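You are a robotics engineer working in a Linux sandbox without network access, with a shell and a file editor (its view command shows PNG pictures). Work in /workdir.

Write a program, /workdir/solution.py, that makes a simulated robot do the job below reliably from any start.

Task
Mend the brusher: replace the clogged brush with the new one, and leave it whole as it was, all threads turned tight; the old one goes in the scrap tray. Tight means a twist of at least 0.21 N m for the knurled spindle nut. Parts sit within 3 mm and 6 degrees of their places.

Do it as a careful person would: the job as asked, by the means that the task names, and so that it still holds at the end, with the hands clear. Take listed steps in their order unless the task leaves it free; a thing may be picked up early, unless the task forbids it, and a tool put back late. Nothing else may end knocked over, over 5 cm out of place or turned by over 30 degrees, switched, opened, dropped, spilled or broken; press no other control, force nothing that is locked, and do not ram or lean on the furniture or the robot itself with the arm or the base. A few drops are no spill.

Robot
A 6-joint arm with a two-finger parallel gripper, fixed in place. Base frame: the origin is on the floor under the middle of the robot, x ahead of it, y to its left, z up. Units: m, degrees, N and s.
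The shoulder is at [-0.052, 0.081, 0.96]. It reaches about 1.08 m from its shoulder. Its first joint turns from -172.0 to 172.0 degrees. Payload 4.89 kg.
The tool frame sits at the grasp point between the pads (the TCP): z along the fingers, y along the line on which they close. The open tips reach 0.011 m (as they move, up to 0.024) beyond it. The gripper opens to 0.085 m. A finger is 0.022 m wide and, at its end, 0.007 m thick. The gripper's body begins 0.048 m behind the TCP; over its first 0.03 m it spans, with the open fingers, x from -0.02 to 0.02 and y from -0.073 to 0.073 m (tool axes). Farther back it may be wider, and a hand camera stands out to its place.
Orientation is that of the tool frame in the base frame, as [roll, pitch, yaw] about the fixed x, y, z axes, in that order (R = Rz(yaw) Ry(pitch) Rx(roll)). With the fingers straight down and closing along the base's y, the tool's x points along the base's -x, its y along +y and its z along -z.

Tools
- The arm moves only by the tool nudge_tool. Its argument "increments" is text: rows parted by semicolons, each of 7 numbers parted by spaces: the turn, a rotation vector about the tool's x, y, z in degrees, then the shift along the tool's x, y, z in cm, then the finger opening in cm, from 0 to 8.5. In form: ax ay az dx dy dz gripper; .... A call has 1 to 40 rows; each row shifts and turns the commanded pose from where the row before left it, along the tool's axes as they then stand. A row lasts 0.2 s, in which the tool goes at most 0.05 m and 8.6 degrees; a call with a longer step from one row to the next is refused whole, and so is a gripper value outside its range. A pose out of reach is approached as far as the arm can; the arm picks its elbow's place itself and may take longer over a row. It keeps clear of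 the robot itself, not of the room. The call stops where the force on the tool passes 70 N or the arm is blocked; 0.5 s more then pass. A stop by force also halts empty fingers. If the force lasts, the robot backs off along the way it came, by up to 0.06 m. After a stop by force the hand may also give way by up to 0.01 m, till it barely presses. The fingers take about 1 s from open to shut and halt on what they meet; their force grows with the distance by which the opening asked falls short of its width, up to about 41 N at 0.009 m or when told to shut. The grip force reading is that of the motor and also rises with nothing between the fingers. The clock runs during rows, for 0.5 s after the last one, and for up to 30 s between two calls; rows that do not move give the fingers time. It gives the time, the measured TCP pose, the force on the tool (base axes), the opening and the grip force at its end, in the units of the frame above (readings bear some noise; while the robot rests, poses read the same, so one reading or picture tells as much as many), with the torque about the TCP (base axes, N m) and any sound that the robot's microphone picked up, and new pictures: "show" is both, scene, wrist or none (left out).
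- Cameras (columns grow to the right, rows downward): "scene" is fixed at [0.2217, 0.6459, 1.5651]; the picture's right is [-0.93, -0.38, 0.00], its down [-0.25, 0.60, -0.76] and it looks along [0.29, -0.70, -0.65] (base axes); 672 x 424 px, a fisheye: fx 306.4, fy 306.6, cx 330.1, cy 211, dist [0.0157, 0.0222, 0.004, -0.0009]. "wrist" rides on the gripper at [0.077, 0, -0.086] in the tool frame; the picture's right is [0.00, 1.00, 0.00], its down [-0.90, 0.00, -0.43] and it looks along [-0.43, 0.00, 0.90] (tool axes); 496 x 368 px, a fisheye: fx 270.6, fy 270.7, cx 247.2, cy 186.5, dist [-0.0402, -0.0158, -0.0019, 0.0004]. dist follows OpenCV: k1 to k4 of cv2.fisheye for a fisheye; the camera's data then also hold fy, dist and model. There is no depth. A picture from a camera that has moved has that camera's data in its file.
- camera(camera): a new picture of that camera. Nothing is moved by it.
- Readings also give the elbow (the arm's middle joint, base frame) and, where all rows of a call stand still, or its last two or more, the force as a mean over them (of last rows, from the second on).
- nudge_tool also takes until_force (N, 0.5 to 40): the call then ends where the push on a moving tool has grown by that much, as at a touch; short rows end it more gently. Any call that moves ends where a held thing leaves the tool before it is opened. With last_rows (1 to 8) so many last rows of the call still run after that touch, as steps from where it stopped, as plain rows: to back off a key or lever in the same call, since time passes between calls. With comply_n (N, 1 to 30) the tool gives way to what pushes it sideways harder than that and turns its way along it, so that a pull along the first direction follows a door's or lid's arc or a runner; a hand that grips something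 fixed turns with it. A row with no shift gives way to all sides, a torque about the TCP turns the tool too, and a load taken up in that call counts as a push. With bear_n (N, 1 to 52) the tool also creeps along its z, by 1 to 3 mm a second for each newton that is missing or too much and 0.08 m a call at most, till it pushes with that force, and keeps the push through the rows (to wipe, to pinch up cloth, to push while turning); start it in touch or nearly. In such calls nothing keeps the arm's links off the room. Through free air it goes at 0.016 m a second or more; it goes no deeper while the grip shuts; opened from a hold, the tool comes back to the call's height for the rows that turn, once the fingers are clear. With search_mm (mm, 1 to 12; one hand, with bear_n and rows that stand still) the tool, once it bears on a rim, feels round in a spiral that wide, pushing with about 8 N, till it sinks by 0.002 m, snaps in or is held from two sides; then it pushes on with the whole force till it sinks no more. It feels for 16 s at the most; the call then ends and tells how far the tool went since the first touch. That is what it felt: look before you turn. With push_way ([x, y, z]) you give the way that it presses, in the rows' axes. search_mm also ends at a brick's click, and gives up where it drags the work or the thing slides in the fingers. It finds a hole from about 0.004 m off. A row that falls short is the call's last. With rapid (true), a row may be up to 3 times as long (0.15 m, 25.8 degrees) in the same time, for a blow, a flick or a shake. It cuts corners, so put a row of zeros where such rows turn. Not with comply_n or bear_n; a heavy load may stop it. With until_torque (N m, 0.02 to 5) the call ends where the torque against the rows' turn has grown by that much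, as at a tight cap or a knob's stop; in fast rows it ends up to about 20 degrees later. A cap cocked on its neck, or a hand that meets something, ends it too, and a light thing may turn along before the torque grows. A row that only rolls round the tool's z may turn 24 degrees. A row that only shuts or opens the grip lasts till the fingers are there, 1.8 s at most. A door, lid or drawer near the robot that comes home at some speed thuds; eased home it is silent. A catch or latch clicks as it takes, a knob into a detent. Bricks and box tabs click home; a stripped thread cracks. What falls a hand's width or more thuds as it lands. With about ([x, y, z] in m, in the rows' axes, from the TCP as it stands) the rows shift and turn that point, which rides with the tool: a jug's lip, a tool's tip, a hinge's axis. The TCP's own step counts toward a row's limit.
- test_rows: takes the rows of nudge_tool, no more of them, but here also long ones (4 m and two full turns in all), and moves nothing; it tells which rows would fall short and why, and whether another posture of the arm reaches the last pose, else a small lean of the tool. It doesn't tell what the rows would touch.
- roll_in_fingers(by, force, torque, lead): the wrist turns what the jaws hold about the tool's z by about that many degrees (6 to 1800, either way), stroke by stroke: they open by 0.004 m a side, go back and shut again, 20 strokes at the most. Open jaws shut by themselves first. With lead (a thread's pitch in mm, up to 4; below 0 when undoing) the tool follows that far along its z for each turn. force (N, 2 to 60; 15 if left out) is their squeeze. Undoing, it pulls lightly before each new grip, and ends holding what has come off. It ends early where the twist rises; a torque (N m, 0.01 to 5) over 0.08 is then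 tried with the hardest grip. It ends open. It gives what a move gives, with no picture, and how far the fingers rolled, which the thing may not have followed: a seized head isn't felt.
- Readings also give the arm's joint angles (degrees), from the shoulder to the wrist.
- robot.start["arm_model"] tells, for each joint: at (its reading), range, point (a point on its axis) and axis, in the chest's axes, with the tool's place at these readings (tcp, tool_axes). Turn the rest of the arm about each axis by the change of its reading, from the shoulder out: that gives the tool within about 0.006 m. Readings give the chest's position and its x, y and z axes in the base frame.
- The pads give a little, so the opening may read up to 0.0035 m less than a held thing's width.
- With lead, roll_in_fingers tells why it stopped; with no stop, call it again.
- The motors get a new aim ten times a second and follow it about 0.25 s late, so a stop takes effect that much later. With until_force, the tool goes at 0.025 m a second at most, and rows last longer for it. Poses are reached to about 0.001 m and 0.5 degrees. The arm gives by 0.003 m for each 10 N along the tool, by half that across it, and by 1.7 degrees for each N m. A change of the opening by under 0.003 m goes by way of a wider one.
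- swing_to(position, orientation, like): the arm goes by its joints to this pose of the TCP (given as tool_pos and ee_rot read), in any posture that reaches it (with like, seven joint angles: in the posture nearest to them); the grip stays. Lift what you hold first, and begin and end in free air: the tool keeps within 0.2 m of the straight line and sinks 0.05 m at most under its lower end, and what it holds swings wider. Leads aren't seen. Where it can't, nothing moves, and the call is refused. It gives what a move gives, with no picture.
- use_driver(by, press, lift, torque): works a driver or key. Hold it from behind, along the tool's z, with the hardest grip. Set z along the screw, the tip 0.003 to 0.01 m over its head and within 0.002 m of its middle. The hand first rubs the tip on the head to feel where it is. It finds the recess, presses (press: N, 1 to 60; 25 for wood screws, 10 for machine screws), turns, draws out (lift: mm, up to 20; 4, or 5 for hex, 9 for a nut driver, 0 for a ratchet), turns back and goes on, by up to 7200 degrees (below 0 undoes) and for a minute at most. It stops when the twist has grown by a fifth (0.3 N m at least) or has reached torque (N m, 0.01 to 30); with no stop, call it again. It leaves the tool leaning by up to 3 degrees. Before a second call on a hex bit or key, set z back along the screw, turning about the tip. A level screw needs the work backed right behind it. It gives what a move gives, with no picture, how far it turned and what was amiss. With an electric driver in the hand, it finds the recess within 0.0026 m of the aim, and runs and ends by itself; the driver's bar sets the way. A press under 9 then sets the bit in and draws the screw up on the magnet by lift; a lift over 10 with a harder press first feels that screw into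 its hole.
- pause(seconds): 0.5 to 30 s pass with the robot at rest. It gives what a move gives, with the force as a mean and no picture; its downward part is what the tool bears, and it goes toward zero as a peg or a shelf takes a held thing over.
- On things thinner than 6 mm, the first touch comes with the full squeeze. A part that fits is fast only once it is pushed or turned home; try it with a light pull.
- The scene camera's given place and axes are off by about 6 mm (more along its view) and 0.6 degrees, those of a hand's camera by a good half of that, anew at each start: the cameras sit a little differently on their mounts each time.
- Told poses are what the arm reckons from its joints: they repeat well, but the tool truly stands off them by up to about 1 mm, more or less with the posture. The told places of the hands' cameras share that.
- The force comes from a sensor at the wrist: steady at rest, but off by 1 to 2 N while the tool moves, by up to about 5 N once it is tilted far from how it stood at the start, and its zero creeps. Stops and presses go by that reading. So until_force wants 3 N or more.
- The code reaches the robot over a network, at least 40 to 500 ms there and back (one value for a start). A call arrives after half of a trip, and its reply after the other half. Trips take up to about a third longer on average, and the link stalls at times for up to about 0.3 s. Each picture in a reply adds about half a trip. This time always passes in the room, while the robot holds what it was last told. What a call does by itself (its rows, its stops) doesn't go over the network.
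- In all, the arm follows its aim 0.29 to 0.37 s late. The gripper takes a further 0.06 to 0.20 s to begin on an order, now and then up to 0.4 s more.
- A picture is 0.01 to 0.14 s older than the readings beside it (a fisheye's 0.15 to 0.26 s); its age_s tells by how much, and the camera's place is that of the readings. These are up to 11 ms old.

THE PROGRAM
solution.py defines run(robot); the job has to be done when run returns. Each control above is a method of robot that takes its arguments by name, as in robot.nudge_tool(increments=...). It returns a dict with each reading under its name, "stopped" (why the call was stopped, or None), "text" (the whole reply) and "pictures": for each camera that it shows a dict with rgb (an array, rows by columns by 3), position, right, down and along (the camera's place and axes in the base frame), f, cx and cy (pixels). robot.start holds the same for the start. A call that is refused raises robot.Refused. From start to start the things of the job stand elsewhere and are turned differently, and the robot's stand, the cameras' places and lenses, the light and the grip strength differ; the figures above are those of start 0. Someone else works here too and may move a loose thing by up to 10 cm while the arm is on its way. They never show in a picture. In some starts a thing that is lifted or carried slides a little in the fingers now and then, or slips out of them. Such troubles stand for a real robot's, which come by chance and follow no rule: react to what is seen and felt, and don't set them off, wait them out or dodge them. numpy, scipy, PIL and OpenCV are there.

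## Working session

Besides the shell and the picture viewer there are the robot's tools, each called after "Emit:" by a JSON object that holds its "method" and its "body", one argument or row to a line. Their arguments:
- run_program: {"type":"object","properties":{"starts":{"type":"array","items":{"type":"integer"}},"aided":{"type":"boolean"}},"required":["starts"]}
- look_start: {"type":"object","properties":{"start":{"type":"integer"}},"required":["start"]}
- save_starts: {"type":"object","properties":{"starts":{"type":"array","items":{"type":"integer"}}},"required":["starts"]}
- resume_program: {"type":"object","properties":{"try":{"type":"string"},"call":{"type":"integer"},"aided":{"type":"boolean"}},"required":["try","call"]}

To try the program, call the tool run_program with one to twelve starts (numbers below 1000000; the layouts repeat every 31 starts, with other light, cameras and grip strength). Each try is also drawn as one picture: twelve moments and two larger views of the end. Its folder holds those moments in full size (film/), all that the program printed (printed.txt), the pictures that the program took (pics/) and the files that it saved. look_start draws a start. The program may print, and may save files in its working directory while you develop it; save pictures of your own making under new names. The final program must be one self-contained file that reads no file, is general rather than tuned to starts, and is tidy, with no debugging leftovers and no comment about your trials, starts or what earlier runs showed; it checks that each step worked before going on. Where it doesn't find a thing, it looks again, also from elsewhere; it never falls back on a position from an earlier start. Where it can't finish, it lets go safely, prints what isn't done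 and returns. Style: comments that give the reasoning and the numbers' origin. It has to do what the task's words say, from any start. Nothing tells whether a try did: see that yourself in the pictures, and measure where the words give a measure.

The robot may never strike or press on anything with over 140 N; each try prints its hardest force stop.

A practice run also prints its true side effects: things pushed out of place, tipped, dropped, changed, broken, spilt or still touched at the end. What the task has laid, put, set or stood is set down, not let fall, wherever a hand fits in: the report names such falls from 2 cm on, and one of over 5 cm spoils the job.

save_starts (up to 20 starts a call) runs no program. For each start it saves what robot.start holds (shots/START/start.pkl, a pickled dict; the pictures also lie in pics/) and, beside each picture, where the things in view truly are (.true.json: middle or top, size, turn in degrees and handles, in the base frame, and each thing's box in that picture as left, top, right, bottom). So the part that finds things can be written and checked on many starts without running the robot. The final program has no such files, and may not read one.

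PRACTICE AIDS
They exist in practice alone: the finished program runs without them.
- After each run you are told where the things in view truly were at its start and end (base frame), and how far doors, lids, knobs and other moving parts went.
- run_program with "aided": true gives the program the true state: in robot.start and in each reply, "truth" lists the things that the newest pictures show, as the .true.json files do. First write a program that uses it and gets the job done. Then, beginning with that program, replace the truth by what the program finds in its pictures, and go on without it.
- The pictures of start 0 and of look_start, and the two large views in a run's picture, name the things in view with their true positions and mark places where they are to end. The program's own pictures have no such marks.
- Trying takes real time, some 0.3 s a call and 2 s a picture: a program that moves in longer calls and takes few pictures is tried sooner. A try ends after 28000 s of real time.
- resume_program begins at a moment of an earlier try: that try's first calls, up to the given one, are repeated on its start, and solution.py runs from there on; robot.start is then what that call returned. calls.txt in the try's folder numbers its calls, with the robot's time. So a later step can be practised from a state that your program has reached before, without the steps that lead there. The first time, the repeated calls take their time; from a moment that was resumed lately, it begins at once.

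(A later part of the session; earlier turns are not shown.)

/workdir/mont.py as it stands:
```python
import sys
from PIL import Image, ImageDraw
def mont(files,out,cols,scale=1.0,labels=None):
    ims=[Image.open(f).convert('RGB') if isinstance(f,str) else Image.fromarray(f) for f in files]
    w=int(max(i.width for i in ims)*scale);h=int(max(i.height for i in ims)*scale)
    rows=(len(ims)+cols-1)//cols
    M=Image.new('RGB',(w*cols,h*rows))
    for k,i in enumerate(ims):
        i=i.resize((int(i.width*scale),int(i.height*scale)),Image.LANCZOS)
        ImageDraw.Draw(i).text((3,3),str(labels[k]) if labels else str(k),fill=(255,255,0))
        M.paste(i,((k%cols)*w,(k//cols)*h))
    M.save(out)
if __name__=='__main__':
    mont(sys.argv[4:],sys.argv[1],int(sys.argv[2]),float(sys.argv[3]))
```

View /workdir/tmp/w1.png

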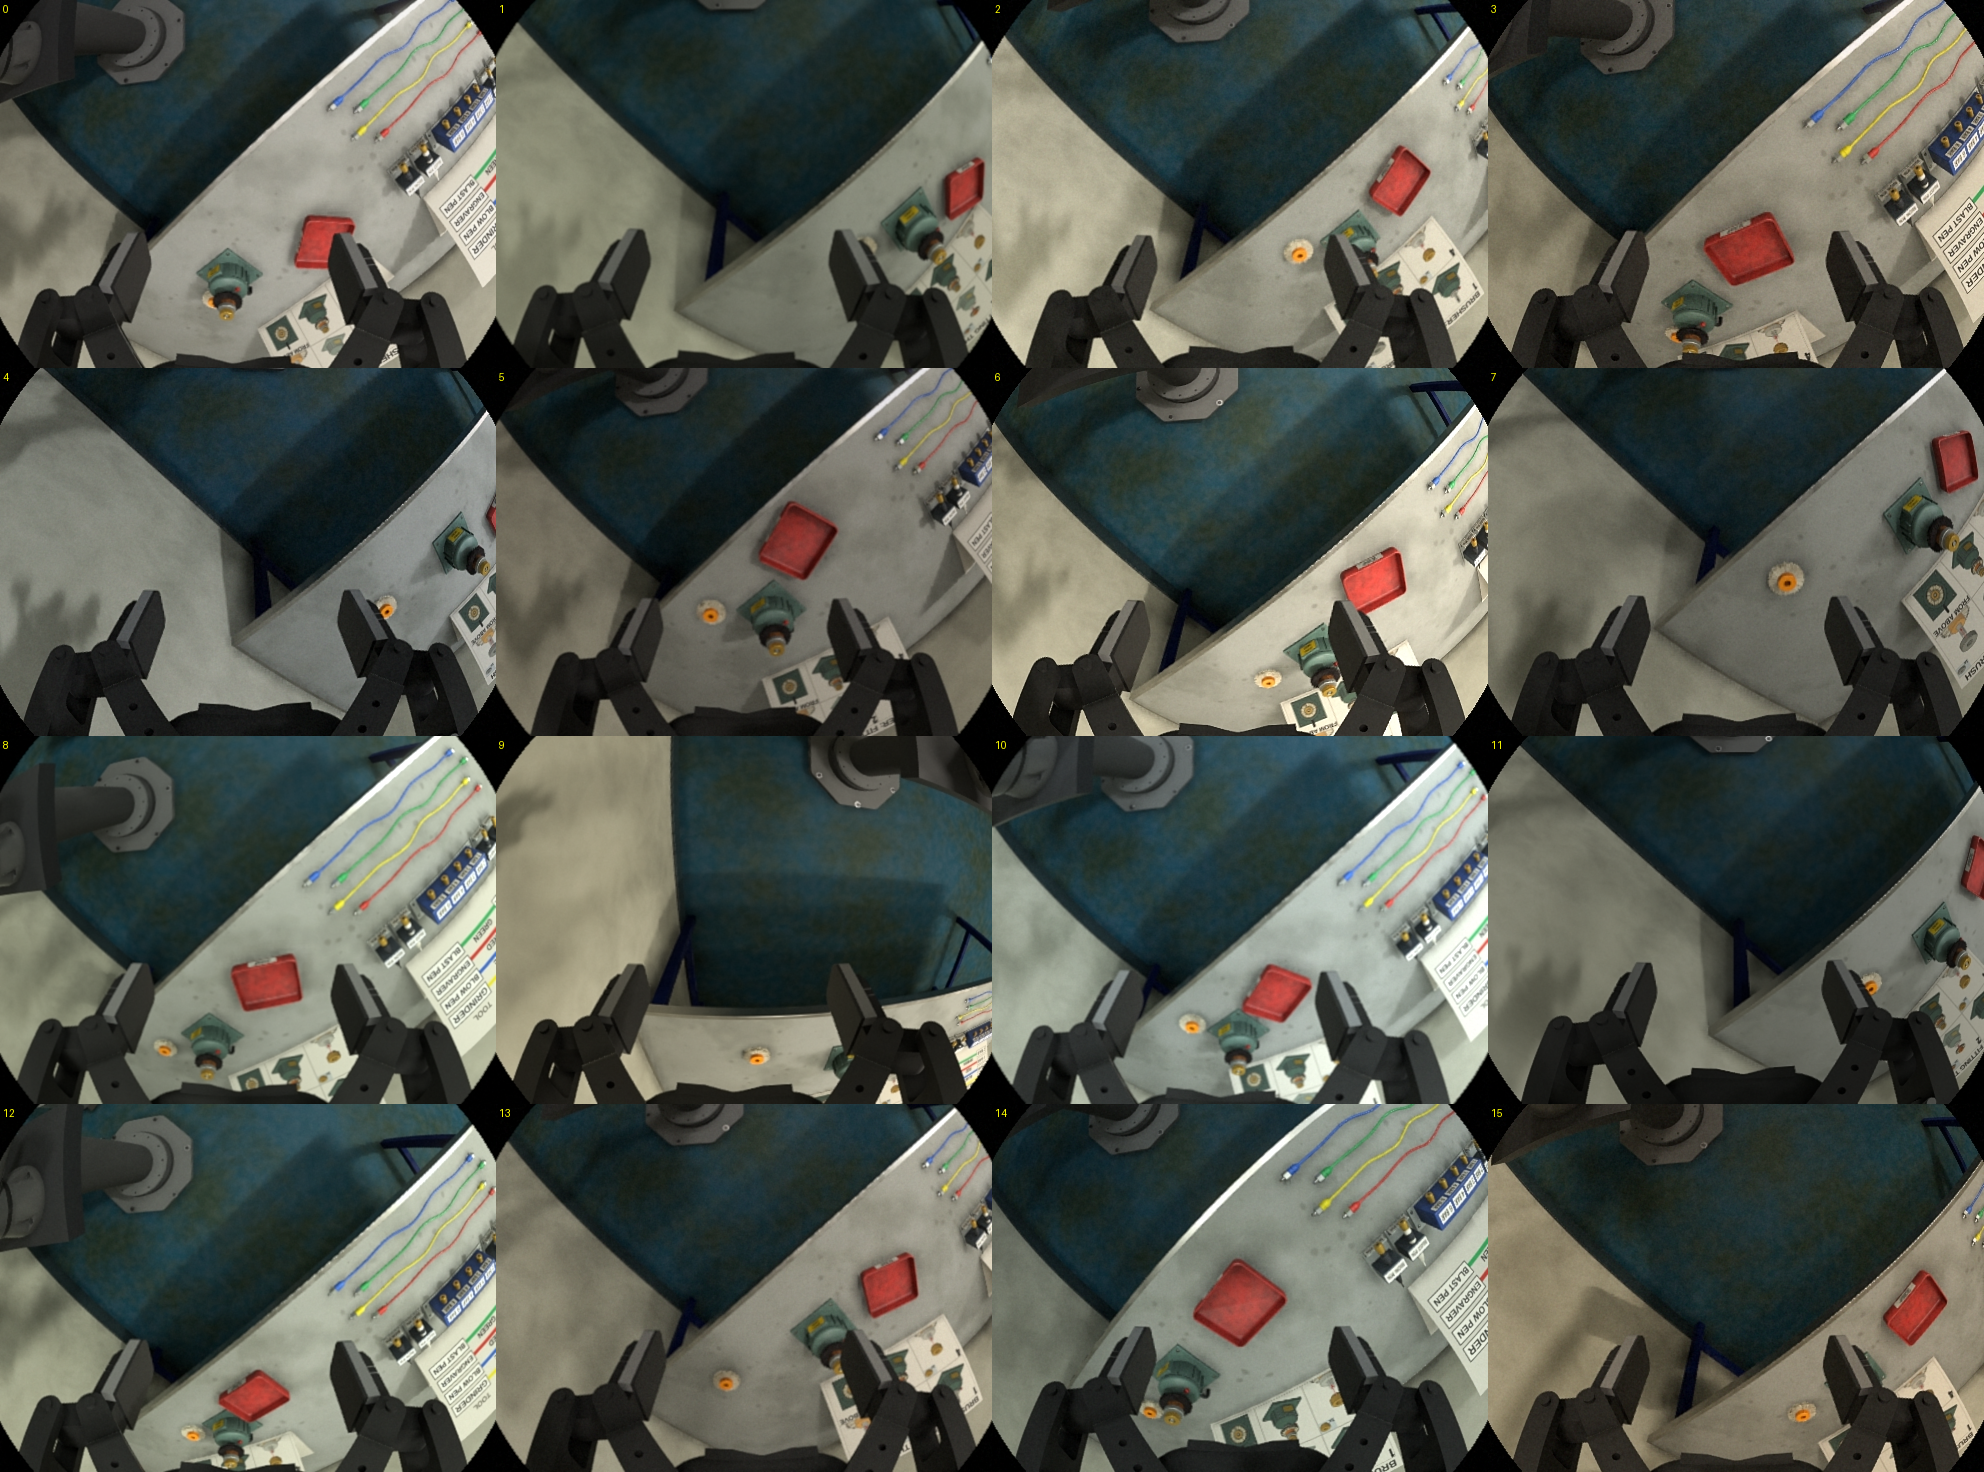

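View /workdir/tmp/s1.png

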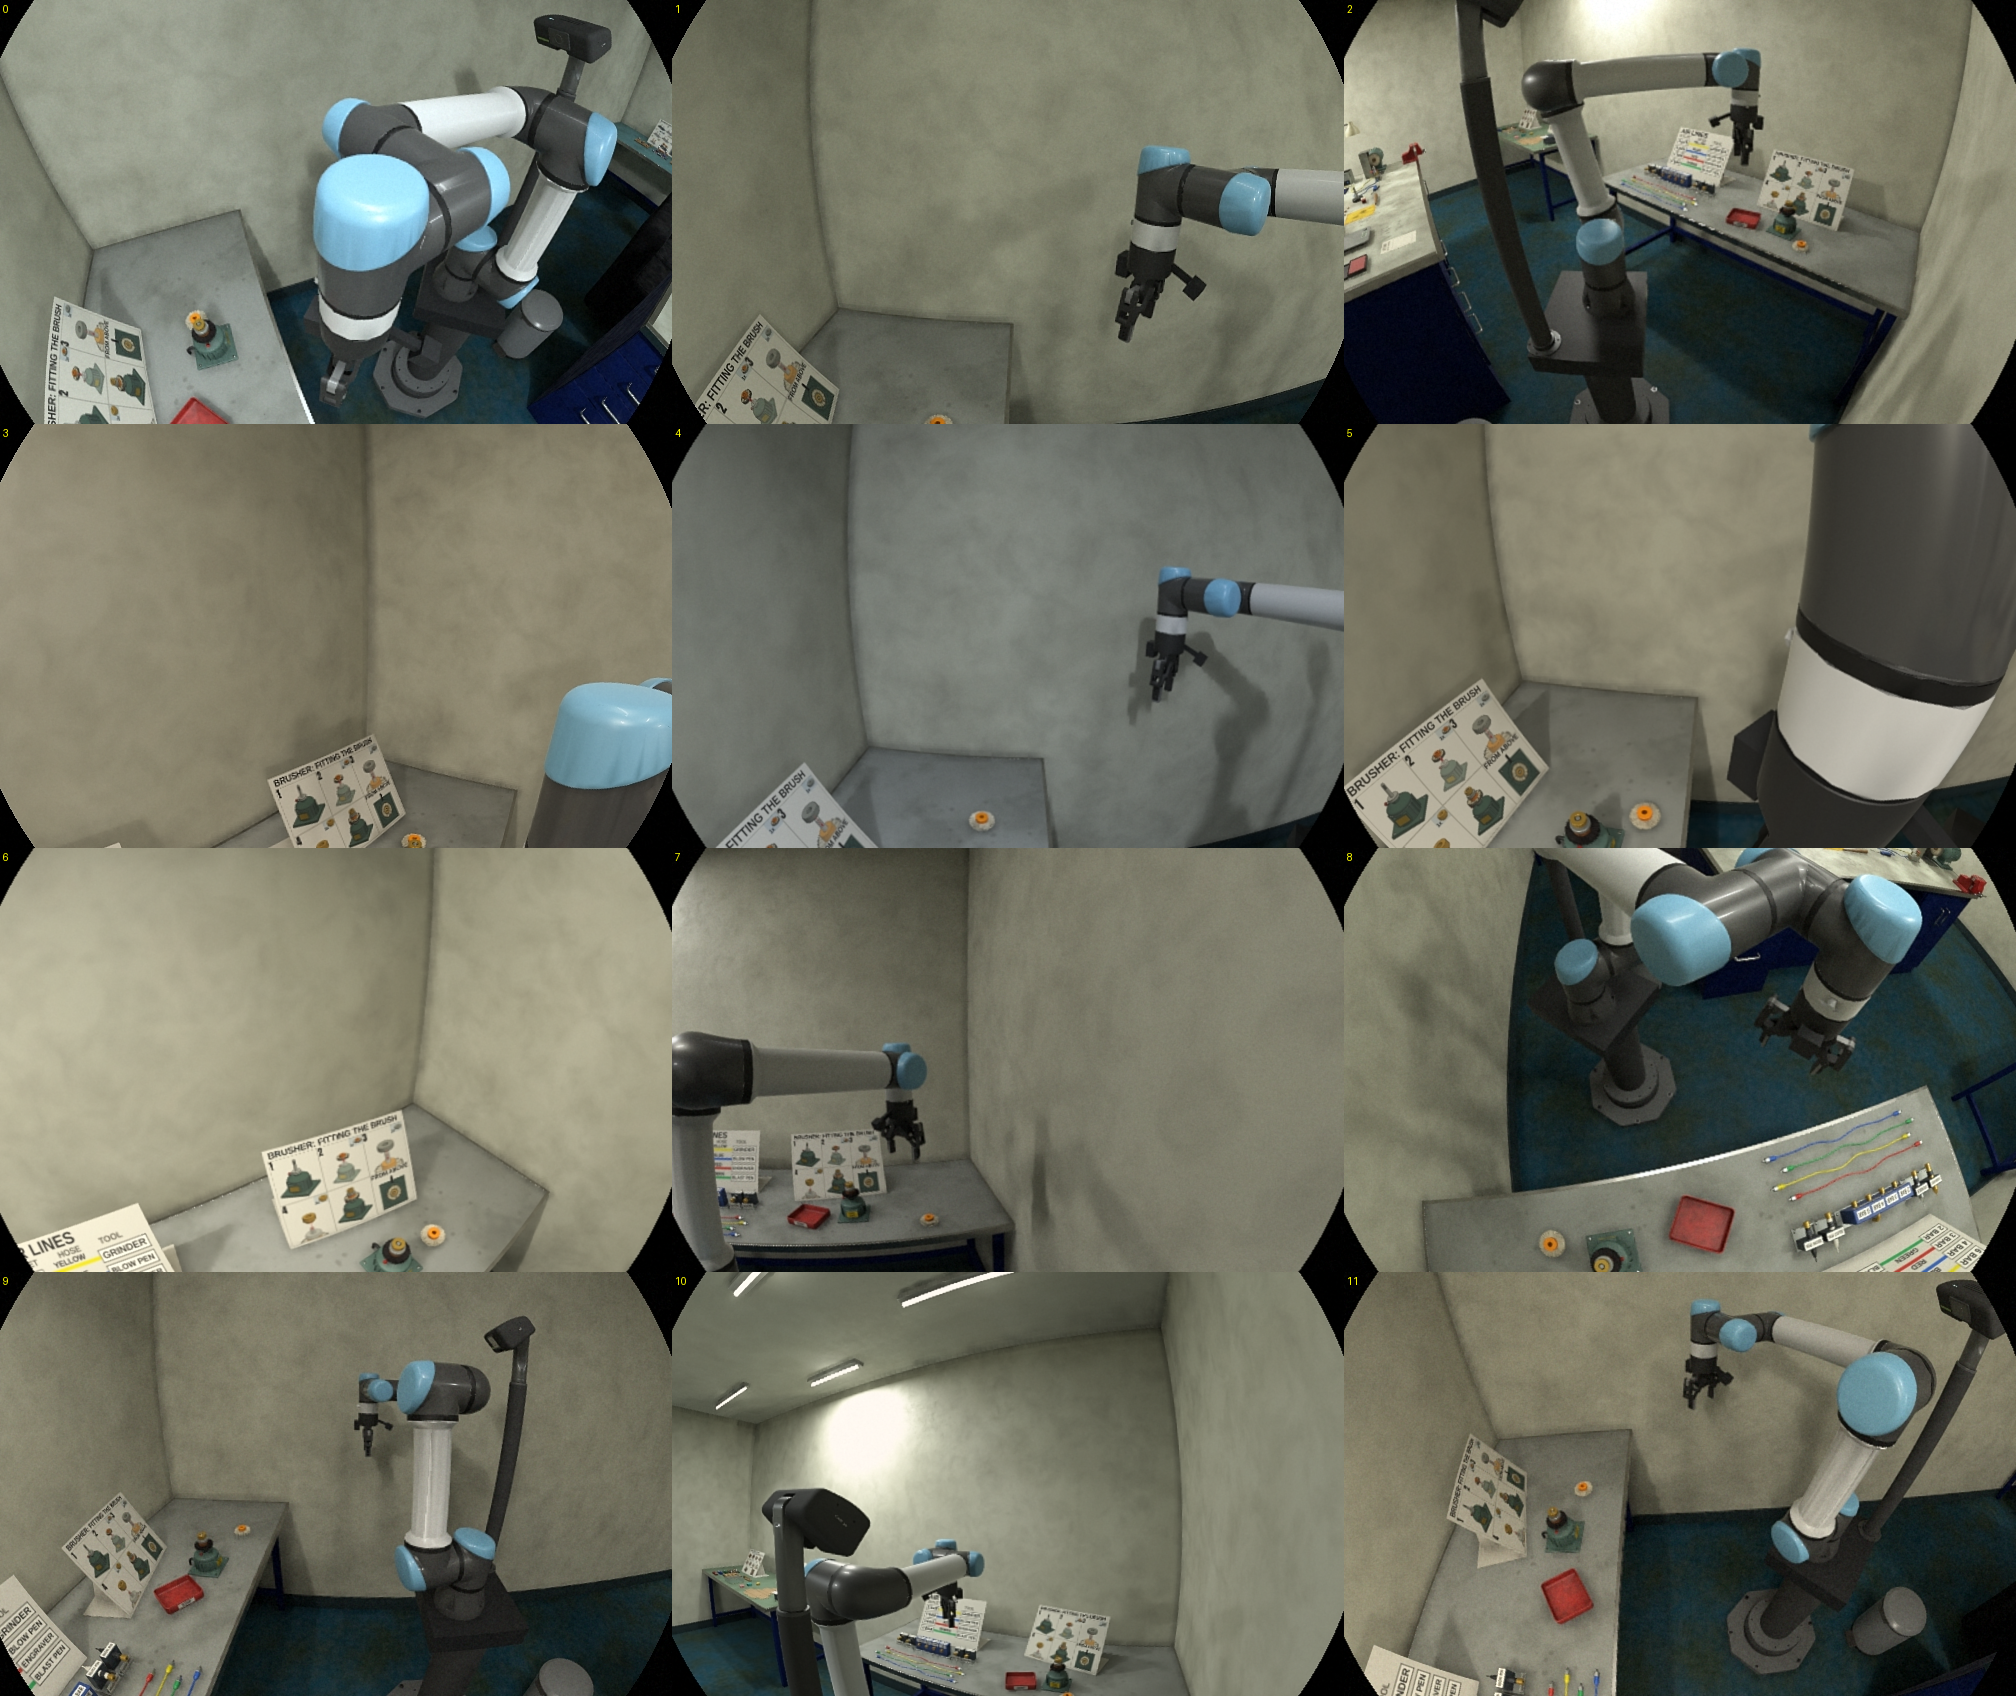

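```bash
cd /workdir; cat > lib0.py <<'E'
import numpy as np, cv2
from scipy.spatial.transform import Rotation as Rot
def down(yaw, tilt=0.0):
    """tool orientation; yaw = the heading in which the wrist camera looks"""
    R=Rot.from_euler('xyz',[180,0,180+yaw],degrees=True).as_matrix()
    return R@Rot.from_euler('y',-tilt,degrees=True).as_matrix()
class Arm:
    def __init__(s,robot):
        s.r=robot; s.last=robot.start; s.gap=8.5
    @property
    def p(s): return np.array(s.last['tool_pos'])
    @property
    def R(s): return Rot.from_euler('xyz',s.last['ee_rot'],degrees=True).as_matrix()
    def rows(s,p,R=None,step=0.04,astep=8,gap=None,p0=None,R0=None):
        p0=s.p if p0 is None else p0; R0=s.R if R0 is None else R0
        R=R0 if R is None else R
        if gap is not None: s.gap=gap
        rv=Rot.from_matrix(R0.T@R).as_rotvec()
        d=np.array(p)-p0
        n=max(1,int(np.ceil(max(np.linalg.norm(d)/step,np.degrees(np.linalg.norm(rv))/astep))))
        out=[];Rc=R0
        for i in range(n):
            out.append([*np.degrees(rv/n),*(Rc.T@d/n*100),s.gap])
            Rc=Rc@Rot.from_rotvec(rv/n).as_matrix()
        return out
    def send(s,rows,**k):
        s.last=s.r.nudge_tool(increments='; '.join(' '.join(f'{v:.4f}' for v in r) for r in rows),**k)
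        return s.last
    def move(s,p,R=None,step=0.04,astep=8,gap=None,**k):
        return s.send(s.rows(p,R,step,astep,gap),**k)
    def say(s,tag=''):
        print(tag,s.last['text'].replace('\n',' | '))
E
cat lib0.py > solution.py; cat >> solution.py <<'E'
def run(robot):
    a=Arm(robot)
    B=np.array([0.67,0.458,0]); f=np.array([1,1,0])/2**.5; l=np.array([-1,1,0])/2**.5; Z=np.array([0,0,1.])
    def view(p,R,tag):
        a.move(p,R); a.say(tag+' want '+str(np.round(p,4)))
        a.move(p,R); a.say(tag)
        robot.camera(camera='wrist')
    view(B-0.15*f+1.10*Z,down(45),'over')
    view(B+0.0*f+1.05*Z,down(45,25),'board')
    view(B+0.05*f+1.0*Z,down(45,35),'board2')
    view(B+0.05*f+1.0*Z+0.08*l,down(45,35),'board3')
    view(B+0.05*f+1.0*Z-0.08*l,down(45,35),'board4')
    view(B+0.0*f+0.95*Z,down(45),'above')
    view(B+0.0*f+0.91*Z,down(45),'above')
    view(B-0.1*f+0.95*Z,down(45,20),'front')
    view(B-0.07*f+0.87*Z,down(45,45),'front')
    view(B-0.1*f+1.0*Z,down(45),'front')
    view(np.array([0.773,0.413,0.95]),down(45),'new')
    view(np.array([0.773,0.413,0.95]),down(0),'new')
    view(np.array([0.773,0.413,0.83]),down(0),'new')
E
```

```text
(no output)
```

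Emit:
{"method": "run_program", "body": {
  "starts": [0],
  "aided": true
}}

```text
start 0: the program ran to its end; ended at 40 s after 39 calls; force stops 0; side effects: none; picture: runs/004_start0/film.png
truly, at the start (base frame, m): new brush middle [0.773, 0.413, 0.752], turned -49.0 degrees; clamp flange middle [0.67, 0.458, 0.861], turned -45.0 degrees; knurled spindle nut middle [0.67, 0.458, 0.874], turned -45.0 degrees; clogged brush middle [0.67, 0.458, 0.844], turned -45.0 degrees; scrap tray top [0.565, 0.684, 0.744], turned -6.0 degrees; blue plug middle [0.246, 0.671, 0.747], turned -45.0 degrees
truly, at the end (base frame, m): new brush middle [0.773, 0.413, 0.752], turned -49.0 degrees; clamp flange middle [0.67, 0.458, 0.861], turned -45.0 degrees; knurled spindle nut middle [0.67, 0.458, 0.874], turned -45.0 degrees; clogged brush middle [0.67, 0.458, 0.844], turned -45.0 degrees; scrap tray top [0.565, 0.684, 0.744], turned -6.0 degrees; leaflet middle [0.827, 0.745, 0.873], turned -39.0 degrees; scrap tray middle [0.565, 0.684, 0.755], turned -6.0 degrees
7, -24.6] | elbow: [0.3609, 0.1209, 1.235] | joints allow a turn about the tool's z of: [200.0, -150.0] | chest position: [-0.0001, 0.0001, 0.96] | chest axes: [[1.0, 0.0, -0.0001], [0.0, 1.0, 0.0], [0.0001, 0.0, 1.0]]
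new clock: 33.4 | tool_pos: [0.7726, 0.4132, 0.951] | ee_rot: [-179.9, -0.2, -135.2] | force: [-0.1, -0.2, 0.4] | ft_torque: [0.03, -0.01, 0.0] | finger_gap: 0.0853 | finger_force: 0.2 | joint angles: [20.8, 49.6, 0.0, 46.6, 96.1, 90.2, -24.0] | elbow: [0.3599, 0.121, 1.236] | joints allow a turn about the tool's z of: [200.0, -150.0] | chest position: [-0.0002, 0.0001, 0.96] | chest axes: [[1.0, 0.0, 0.0], [0.0, 1.0, 0.0], [0.0, 0.0, 1.0]]
new want [0.773 0.413 0.95 ] clock: 35.7 | tool_pos: [0.7736, 0.4123, 0.9488] | ee_rot: [-179.8, 0.1, -179.9] | force: [-0.4, -0.5, 0.2] | ft_torque: [0.06, -0.05, 0.02] | finger_gap: 0.0853 | finger_force: 0.0 | joint angles: [20.7, 49.6, 0.0, 46.9, 96.6, 90.2, 20.6] | elbow: [0.3601, 0.1208, 1.235] | joints allow a turn about the tool's z of: [150.0, -190.0] | chest position: [-0.0002, 0.0001, 0.96] | chest axes: [[1.0, 0.0, 0.0], [0.0, 1.0, 0.0], [0.0, 0.0, 1.0]]
new clock: 36.8 | tool_pos: [0.7731, 0.4135, 0.951] | ee_rot: [179.7, 0.0, -179.8] | force: [-0.1, -0.1, 0.1] | ft_torque: [0.01, 0.0, 0.0] | finger_gap: 0.0853 | finger_force: 0.0 | joint angles: [20.7, 49.5, 0.0, 46.8, 96.4, 89.7, 20.5] | elbow: [0.3599, 0.1209, 1.236] | joints allow a turn about the tool's z of: [150.0, -190.0] | chest position: [-0.0002, 0.0001, 0.96] | chest axes: [[1.0, 0.0, 0.0], [0.0, 1.0, 0.0], [0.0, 0.0, 1.0]]
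new want [0.773 0.413 0.83 ] clock: 38.7 | tool_pos: [0.7732, 0.4125, 0.8297] | ee_rot: [179.7, 0.0, 179.7] | force: [-0.6, 0.3, 0.7] | ft_torque: [-0.06, -0.1, 0.02] | finger_gap: 0.0853 | finger_force: 0.1 | joint angles: [20.6, 54.2, 0.0, 56.2, 110.5, 89.7, 20.9] | elbow: [0.3801, 0.1282, 1.2079] | joints allow a turn about the tool's z of: [150.0, -190.0] | chest position: [-0.0001, 0.0001, 0.96] | chest axes: [[1.0, 0.0, -0.0001], [0.0, 1.0, 0.0], [0.0001, 0.0, 1.0]]
new clock: 39.8 | tool_pos: [0.7729, 0.4133, 0.8297] | ee_rot: [-179.8, 0.3, -179.8] | force: [-0.1, 0.5, 0.7] | ft_torque: [-0.09, -0.03, 0.02] | finger_gap: 0.0853 | finger_force: 0.1 | joint angles: [20.8, 54.3, 0.0, 56.1, 110.6, 90.3, 20.7] | elbow: [0.3801, 0.129, 1.2078] | joints allow a turn about the tool's z of: [150.0, -190.0] | chest position: [-0.0002, 0.0001, 0.96] | chest axes: [[1.0, 0.0, 0.0], [0.0, 1.0, 0.0], [0.0, 0.0, 1.0]]
```

```bash
cd /workdir; ls runs/004_start0 runs/004_start0/pics; cut -c1-260 runs/004_start0/printed.txt; head -c 1500 runs/004_start0/calls.txt; python3 mont.py tmp/a.png 3 1.3 $(ls runs/004_start0/pics/*wrist.png | tail -n 13 | head -n 6);  python3 mont.py tmp/b.png 3 1.3 $(ls runs/004_start0/pics/*wrist.png | tail -n 7)
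```

```text
runs/004_start0:
calls.txt
film
film.png
pics
printed.txt
solution.py

runs/004_start0/pics:
000_scene.json
000_scene.png
000_wrist.json
000_wrist.png
003_wrist.json
003_wrist.png
007_wrist.json
007_wrist.png
010_wrist.json
010_wrist.png
014_wrist.json
014_wrist.png
017_wrist.json
017_wrist.png
021_wrist.json
021_wrist.png
024_wrist.json
024_wrist.png
028_wrist.json
028_wrist.png
031_wrist.json
031_wrist.png
035_wrist.json
035_wrist.png
038_wrist.json
038_wrist.png
042_wrist.json
042_wrist.png
045_wrist.json
045_wrist.png
over want [0.5639 0.3519 1.1   ] clock: 2.7 | tool_pos: [0.5644, 0.3518, 1.1001] | ee_rot: [179.9, 0.0, -135.2] | force: [0.0, 0.4, 0.4] | ft_torque: [-0.07, 0.02, 0.01] | finger_gap: 0.0853 | finger_force: 0.0 | joint angles: [22.3, 14.9, 0.0, 79.3, 94.2, 89.
over clock: 3.8 | tool_pos: [0.5634, 0.3515, 1.1004] | ee_rot: [-180.0, 0.1, -134.7] | force: [-0.2, 0.0, 0.2] | ft_torque: [0.01, -0.02, 0.01] | finger_gap: 0.0853 | finger_force: 0.0 | joint angles: [22.3, 14.7, 0.0, 79.5, 94.3, 90.0, -23.0] | elbow: [0.1571
board want [0.67  0.458 1.05 ] clock: 5.7 | tool_pos: [0.6702, 0.4581, 1.0496] | ee_rot: [-179.9, 24.7, -135.1] | force: [1.7, -1.6, 0.0] | ft_torque: [0.24, 0.2, 0.14] | finger_gap: 0.0853 | finger_force: 0.1 | joint angles: [24.0, 25.4, 0.0, 81.5, 130.2, 81.
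board clock: 6.8 | tool_pos: [0.6703, 0.4581, 1.0495] | ee_rot: [-179.9, 25.0, -135.2] | force: [1.3, -1.9, -0.5] | ft_torque: [0.3, 0.15, 0.16] | finger_gap: 0.0853 | finger_force: 0.0 | joint angles: [24.0, 25.3, 0.0, 81.8, 130.7, 81.4, -19.0] | elbow: [0.22
board2 want [0.7054 0.4934 1.    ] clock: 8.3 | tool_pos: [0.7052, 0.4936, 1.0005] | ee_rot: [-180.0, 35.0, -134.7] | force: [2.2, -1.6, -1.0] | ft_torque: [0.29, 0.17, 0.22] | finger_gap: 0.0853 | finger_force: 0.1 | joint angles: [24.4, 32.3, 0.0, 84.2, 149.
board2 clock: 9.3 | tool_pos: [0.705, 0.4936, 1.0006] | ee_rot: [180.0, 35.2, -134.8] | force: [2.6, -2.3, -0.3] | ft_torque: [0.33, 0.26, 0.29] | finger_gap: 0.0853 | finger_force: 0.1 | joint angles: [24.3, 32.3, 0.0, 84.4, 150.1, 78.1, -17.3] | elbow: [0.26
board3 want [0.6488 0.5499 1.    ] clock: 10.9 | tool_pos: [0.6499, 0.55, 0.9999] | ee_rot: [-179.9, 35.2, -135.3] | force: [1.4, -2.9, -0.9] | ft_torque: [0.44, 0.11, 0.24] | finger_gap: 0.0853 | finger_force: 0.1 | joint angles: [31.1, 31.7, 0.0, 85.8, 151.9
board3 clock: 11.9 | tool_pos: [0.6491, 0.5493, 0.9998] | ee_rot: [179.7, 34.7, -134.9] | force: [2.6, -2.4, -0.5] | ft_torque: [0.36, 0.29, 0.3] | finger_gap: 0.0853 | finger_force: 0.0 | joint angles: [30.9, 31.6, 0.0, 85.6, 151.0, 81.7, -11.7] | elbow: [0.2
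board4 want [0.7619 0.4368 1.    ] clock: 13.9 | tool_pos: [0.7609, 0.4372, 1.0006] | ee_rot: [179.9, 35.1, -135.2] | force: [2.1, -2.4, -0.8] | ft_torque: [0.37, 0.21, 0.24] | finger_gap: 0.0853 | finger_force: 0.1 | joint angles: [18.2, 34.1, 0.0, 81.0, 147.
board4 clock: 14.9 | tool_pos: [0.762, 0.4365, 0.9994] | ee_rot: [180.0, 35.1, -135.2] | force: [2.1, -1.8, -0.8] | ft_torque: [0.3, 0.21, 0.21] | finger_gap: 0.0853 | finger_force: 0.1 | joint angles: [18.1, 34.3, 0.0, 81.0, 147.4, 75.1, -22.3] | elbow: [0.28
above want [0.67  0.458 0.95 ] clock: 17.1 | tool_pos: [0.6697, 0.4574, 0.9502] | ee_rot: [-179.6, 0.1, -134.8] | force: [-0.3, -0.3, 1.2] | ft_torque: [0.03, -0.02, 0.01] | finger_gap: 0.0853 | finger_force: 0.1 | joint angles: [26.9, 39.4, 0.0, 64.8, 104.4, 
above clock: 18.2 | tool_pos: [0.6699, 0.4575, 0.9503] | ee_rot: [179.8, 0.1, -134.8] | force: [-0.7, -0.5, 0.4] | ft_torque: [0.06, -0.1, 0.0] | finger_gap: 0.0853 | finger_force: 0.0 | joint angles: [26.7, 39.5, 0.0, 64.7, 104.2, 89.8, -18.5] | elbow: [0.298
above want [0.67  0.458 0.91 ] clock: 19.7 | tool_pos: [0.6705, 0.4584, 0.91] | ee_rot: [-179.9, -0.5, -135.3] | force: [-0.4, -0.2, 0.7] | ft_torque: [0.02, -0.07, 0.0] | finger_gap: 0.0853 | finger_force: 0.2 | joint angles: [26.9, 41.6, 0.0, 67.0, 108.1, 90
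above clock: 20.7 | tool_pos: [0.6695, 0.4579, 0.91] | ee_rot: [179.9, 0.2, -134.8] | force: [-0.2, -1.0, -0.2] | ft_torque: [0.13, -0.04, -0.01] | finger_gap: 0.0853 | finger_force: 0.1 | joint angles: [26.7, 41.1, 0.0, 68.0, 109.2, 89.8, -18.5] | elbow: [0.3
front want [0.5993 0.3873 0.95  ] clock: 22.6 | tool_pos: [0.5987, 0.3876, 0.9495] | ee_rot: [-179.8, 20.1, -134.9] | force: [1.6, -1.1, -0.3] | ft_torque: [0.19, 0.23, 0.09] | finger_gap: 0.0853 | finger_force: 0.0 | joint angles: [21.2, 19.7, 0.0, 103.6, 141
front clock: 23.6 | tool_pos: [0.5999, 0.3871, 0.9499] | ee_rot: [-179.9, 20.1, -135.0] | force: [1.2, -0.2, 0.1] | ft_torque: [0.02, 0.18, 0.05] | finger_gap: 0.0853 | finger_force: 0.1 | joint angles: [21.1, 19.8, 0.0, 103.4, 141.7, 82.1, -22.7] | elbow: [0.
front want [0.6205 0.4085 0.87  ] clock: 25.6 | tool_pos: [0.6195, 0.4087, 0.8705] | ee_rot: [179.6, 44.6, -135.5] | force: [2.4, -3.3, -0.9] | ft_torque: [0.44, 0.17, 0.37] | finger_gap: 0.0853 | finger_force: 0.0 | joint angles: [18.5, 33.4, 0.0, 116.1, 190.
front clock: 26.6 | tool_pos: [0.6213, 0.4085, 0.869] | ee_rot: [179.8, 45.1, -135.3] | force: [2.1, -3.0, -0.6] | ft_torque: [0.4, 0.17, 0.34] | finger_gap: 0.0853 | finger_force: 0.0 | joint angles: [18.4, 34.0, 0.0, 116.0, 191.9, 71.5, -19.2] | elbow: [0.28
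front want [0.5993 0.3873 1.    ] clock: 29.1 | tool_pos: [0.5986, 0.3872, 1.0006] | ee_rot: [-179.8, 0.1, -134.7] | force: [-0.2, -0.7, -0.1] | ft_torque: [0.08, -0.02, 0.0] | finger_gap: 0.0853 | finger_force: 0.0 | joint angles: [24.1, 23.8, 0.0, 81.9, 105.
front clock: 30.2 | tool_pos: [0.5998, 0.3875, 1.0002] | ee_rot: [-179.8, 0.1, -135.2] | force: [-0.2, -0.4, 0.4] | ft_torque: [0.04, -0.02, 0.0] | finger_gap: 0.0853 | finger_force: 0.1 | joint angles: [24.1, 24.0, 0.0, 81.7, 105.8, 90.1, -20.7] | elbow: [0.2
new want [0.773 0.413 0.95 ] clock: 32.3 | tool_pos: [0.7725, 0.4133, 0.9484] | ee_rot: [179.6, -0.1, -134.7] | force: [-0.6, -0.3, 0.1] | ft_torque: [0.03, -0.1, 0.01] | finger_gap: 0.0853 | finger_force: 0.2 | joint angles: [20.7, 49.7, 0.0, 46.7, 96.1, 89.7
new clock: 33.4 | tool_pos: [0.7726, 0.4132, 0.951] | ee_rot: [-179.9, -0.2, -135.2] | force: [-0.1, -0.2, 0.4] | ft_torque: [0.03, -0.01, 0.0] | finger_gap: 0.0853 | finger_force: 0.2 | joint angles: [20.8, 49.6, 0.0, 46.6, 96.1, 90.2, -24.0] | elbow: [0.3599
new want [0.773 0.413 0.95 ] clock: 35.7 | tool_pos: [0.7736, 0.4123, 0.9488] | ee_rot: [-179.8, 0.1, -179.9] | force: [-0.4, -0.5, 0.2] | ft_torque: [0.06, -0.05, 0.02] | finger_gap: 0.0853 | finger_force: 0.0 | joint angles: [20.7, 49.6, 0.0, 46.9, 96.6, 90.
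new clock: 36.8 | tool_pos: [0.7731, 0.4135, 0.951] | ee_rot: [179.7, 0.0, -179.8] | force: [-0.1, -0.1, 0.1] | ft_torque: [0.01, 0.0, 0.0] | finger_gap: 0.0853 | finger_force: 0.0 | joint angles: [20.7, 49.5, 0.0, 46.8, 96.4, 89.7, 20.5] | elbow: [0.3599, 0.1
new want [0.773 0.413 0.83 ] clock: 38.7 | tool_pos: [0.7732, 0.4125, 0.8297] | ee_rot: [179.7, 0.0, 179.7] | force: [-0.6, 0.3, 0.7] | ft_torque: [-0.06, -0.1, 0.02] | finger_gap: 0.0853 | finger_force: 0.1 | joint angles: [20.6, 54.2, 0.0, 56.2, 110.5, 89.7,
new clock: 39.8 | tool_pos: [0.7729, 0.4133, 0.8297] | ee_rot: [-179.8, 0.3, -179.8] | force: [-0.1, 0.5, 0.7] | ft_torque: [-0.09, -0.03, 0.02] | finger_gap: 0.0853 | finger_force: 0.1 | joint angles: [20.8, 54.3, 0.0, 56.1, 110.6, 90.3, 20.7] | elbow: [0.380
1 2.7 s nudge_tool
2 3.8 s nudge_tool
3 4.0 s camera
4 5.7 s nudge_tool
5 6.8 s nudge_tool
6 7.0 s camera
7 8.3 s nudge_tool
8 9.3 s nudge_tool
9 9.5 s camera
10 10.9 s nudge_tool
11 11.9 s nudge_tool
12 12.1 s camera
13 13.9 s nudge_tool
14 14.9 s nudge_tool
15 15.1 s camera
16 17.1 s nudge_tool
17 18.2 s nudge_tool
18 18.4 s camera
19 19.7 s nudge_tool
20 20.7 s nudge_tool
21 20.9 s camera
22 22.6 s nudge_tool
23 23.6 s nudge_tool
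24 23.8 s camera
25 25.6 s nudge_tool
26 26.6 s nudge_tool
27 26.8 s camera
28 29.1 s nudge_tool
29 30.2 s nudge_tool
30 30.4 s camera
31 32.3 s nudge_tool
32 33.4 s nudge_tool
33 33.6 s camera
34 35.7 s nudge_tool
35 36.8 s nudge_tool
36 37.0 s camera
37 38.7 s nudge_tool
38 39.8 s nudge_tool
39 40.0 s camera
```

View /workdir/tmp/a.png

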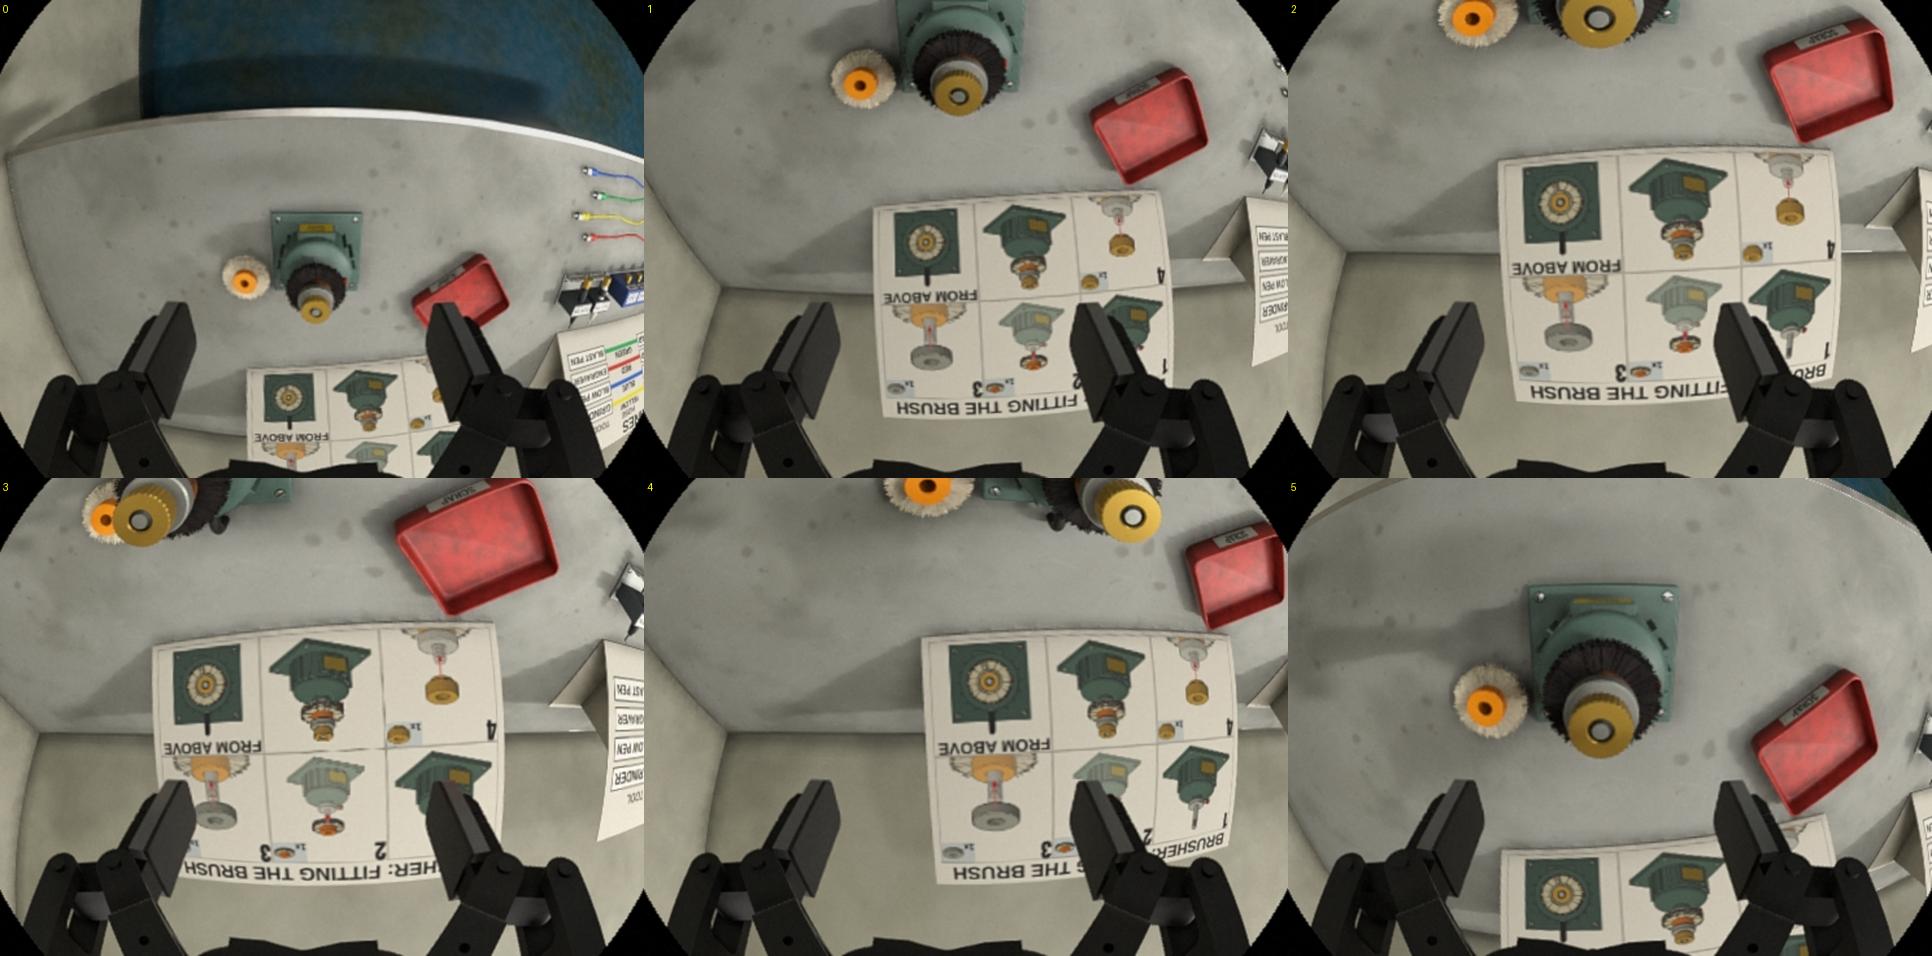

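View /workdir/tmp/b.png

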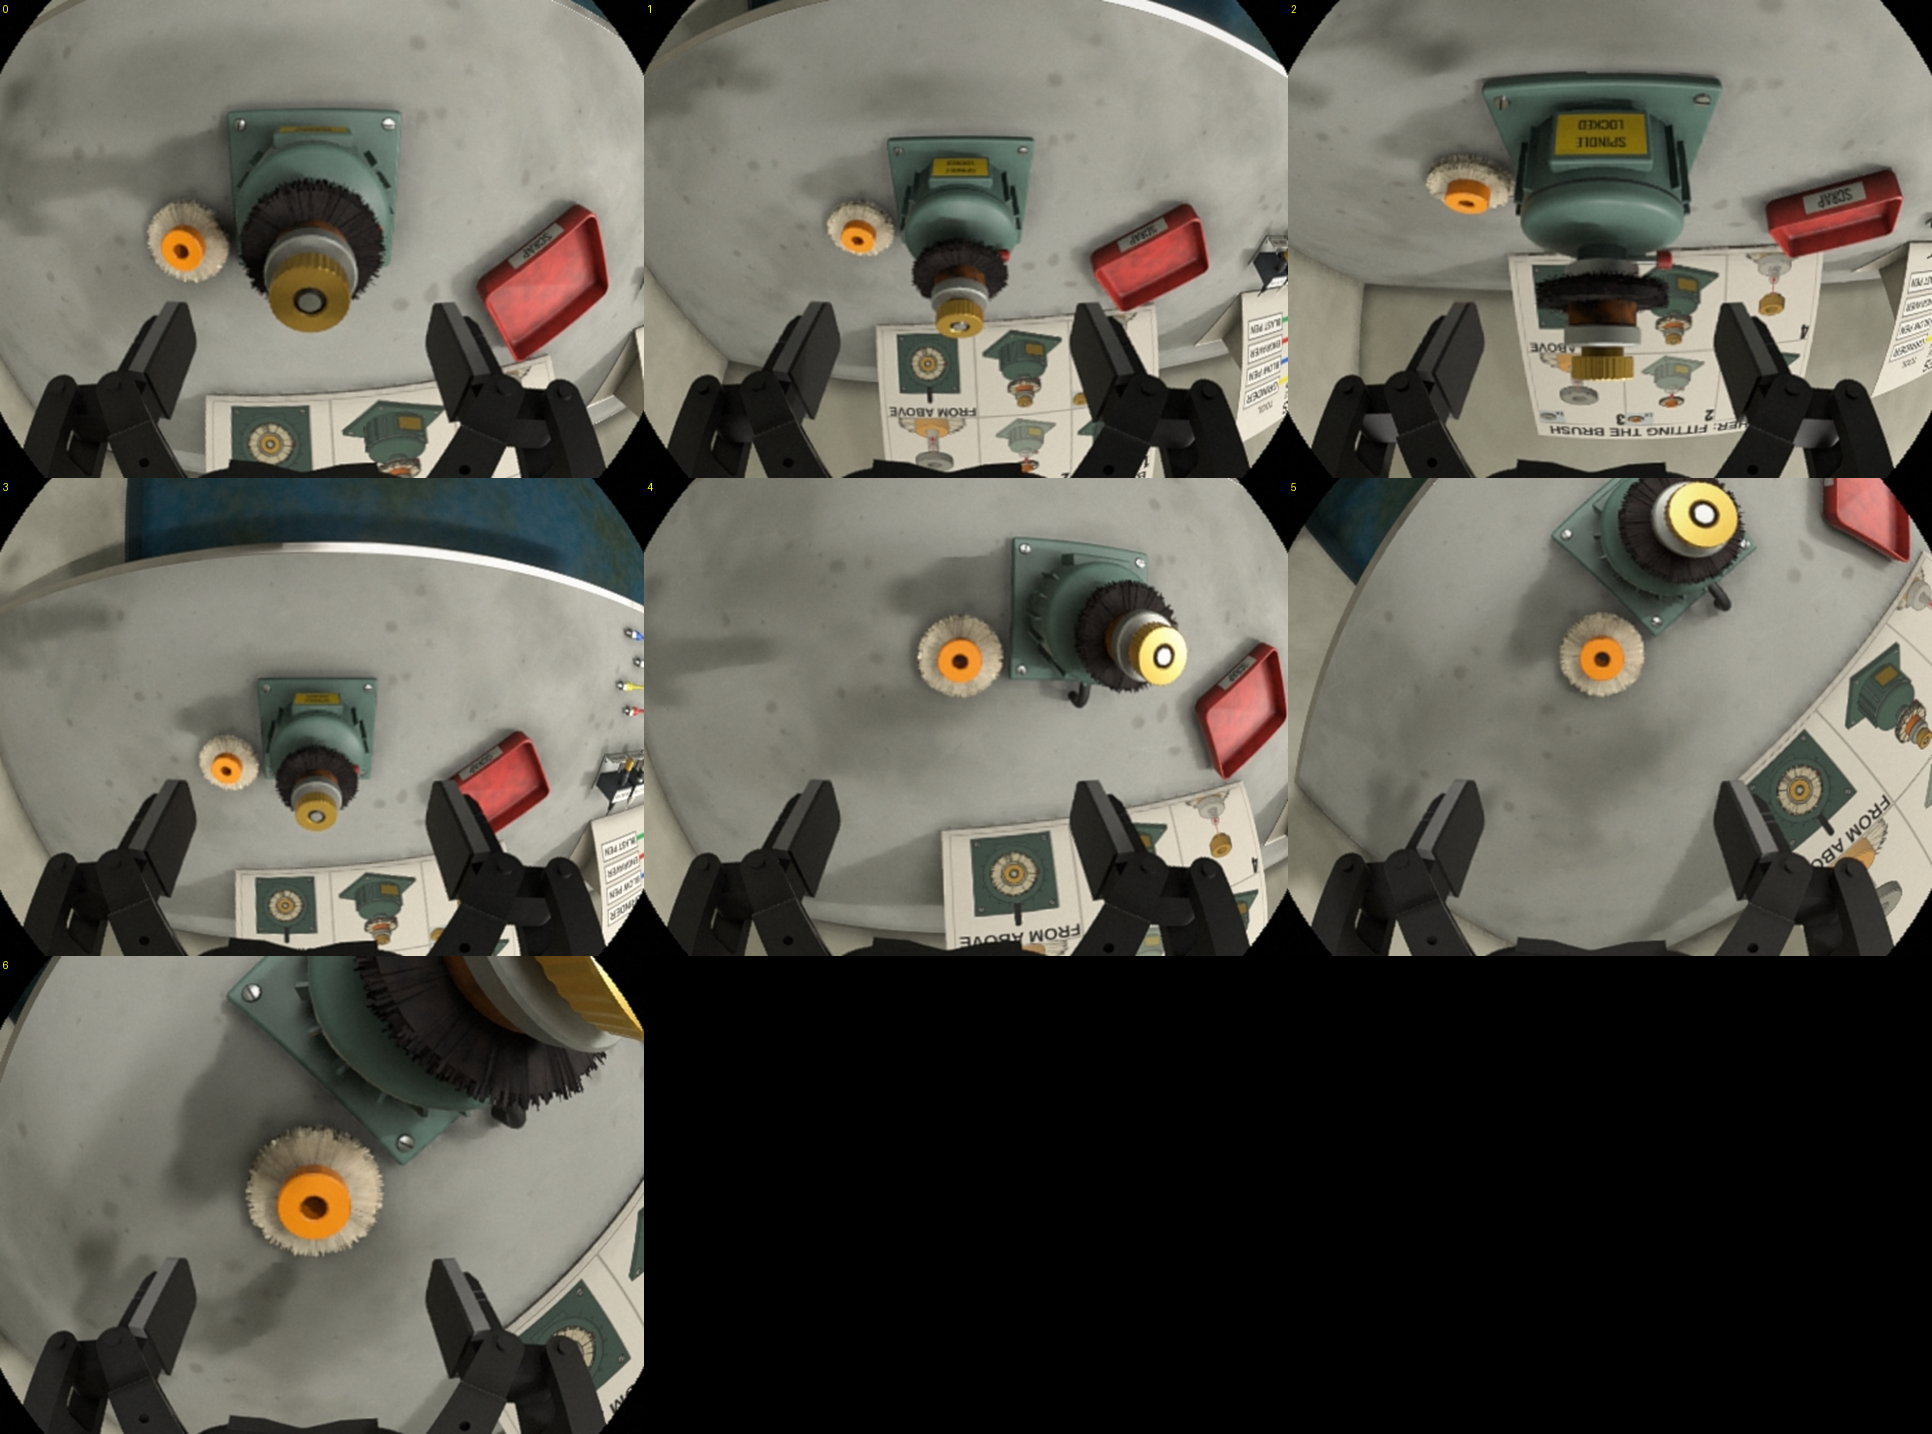

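```bash
cd /workdir; python3 -c "
from PIL import Image
a=Image.open('runs/004_start0/pics/031_wrist.png').crop((170,160,320,310)).rotate(180).resize((900,900),Image.BICUBIC)
b=Image.open('runs/004_start0/pics/010_wrist.png').crop((150,100,440,320)).rotate(180).resize((1160,880),Image.BICUBIC)
M=Image.new('RGB',(2060,900));M.paste(a,(0,0));M.paste(b,(900,0));M.save('tmp/a.png')"
```

```text
(no output)
```

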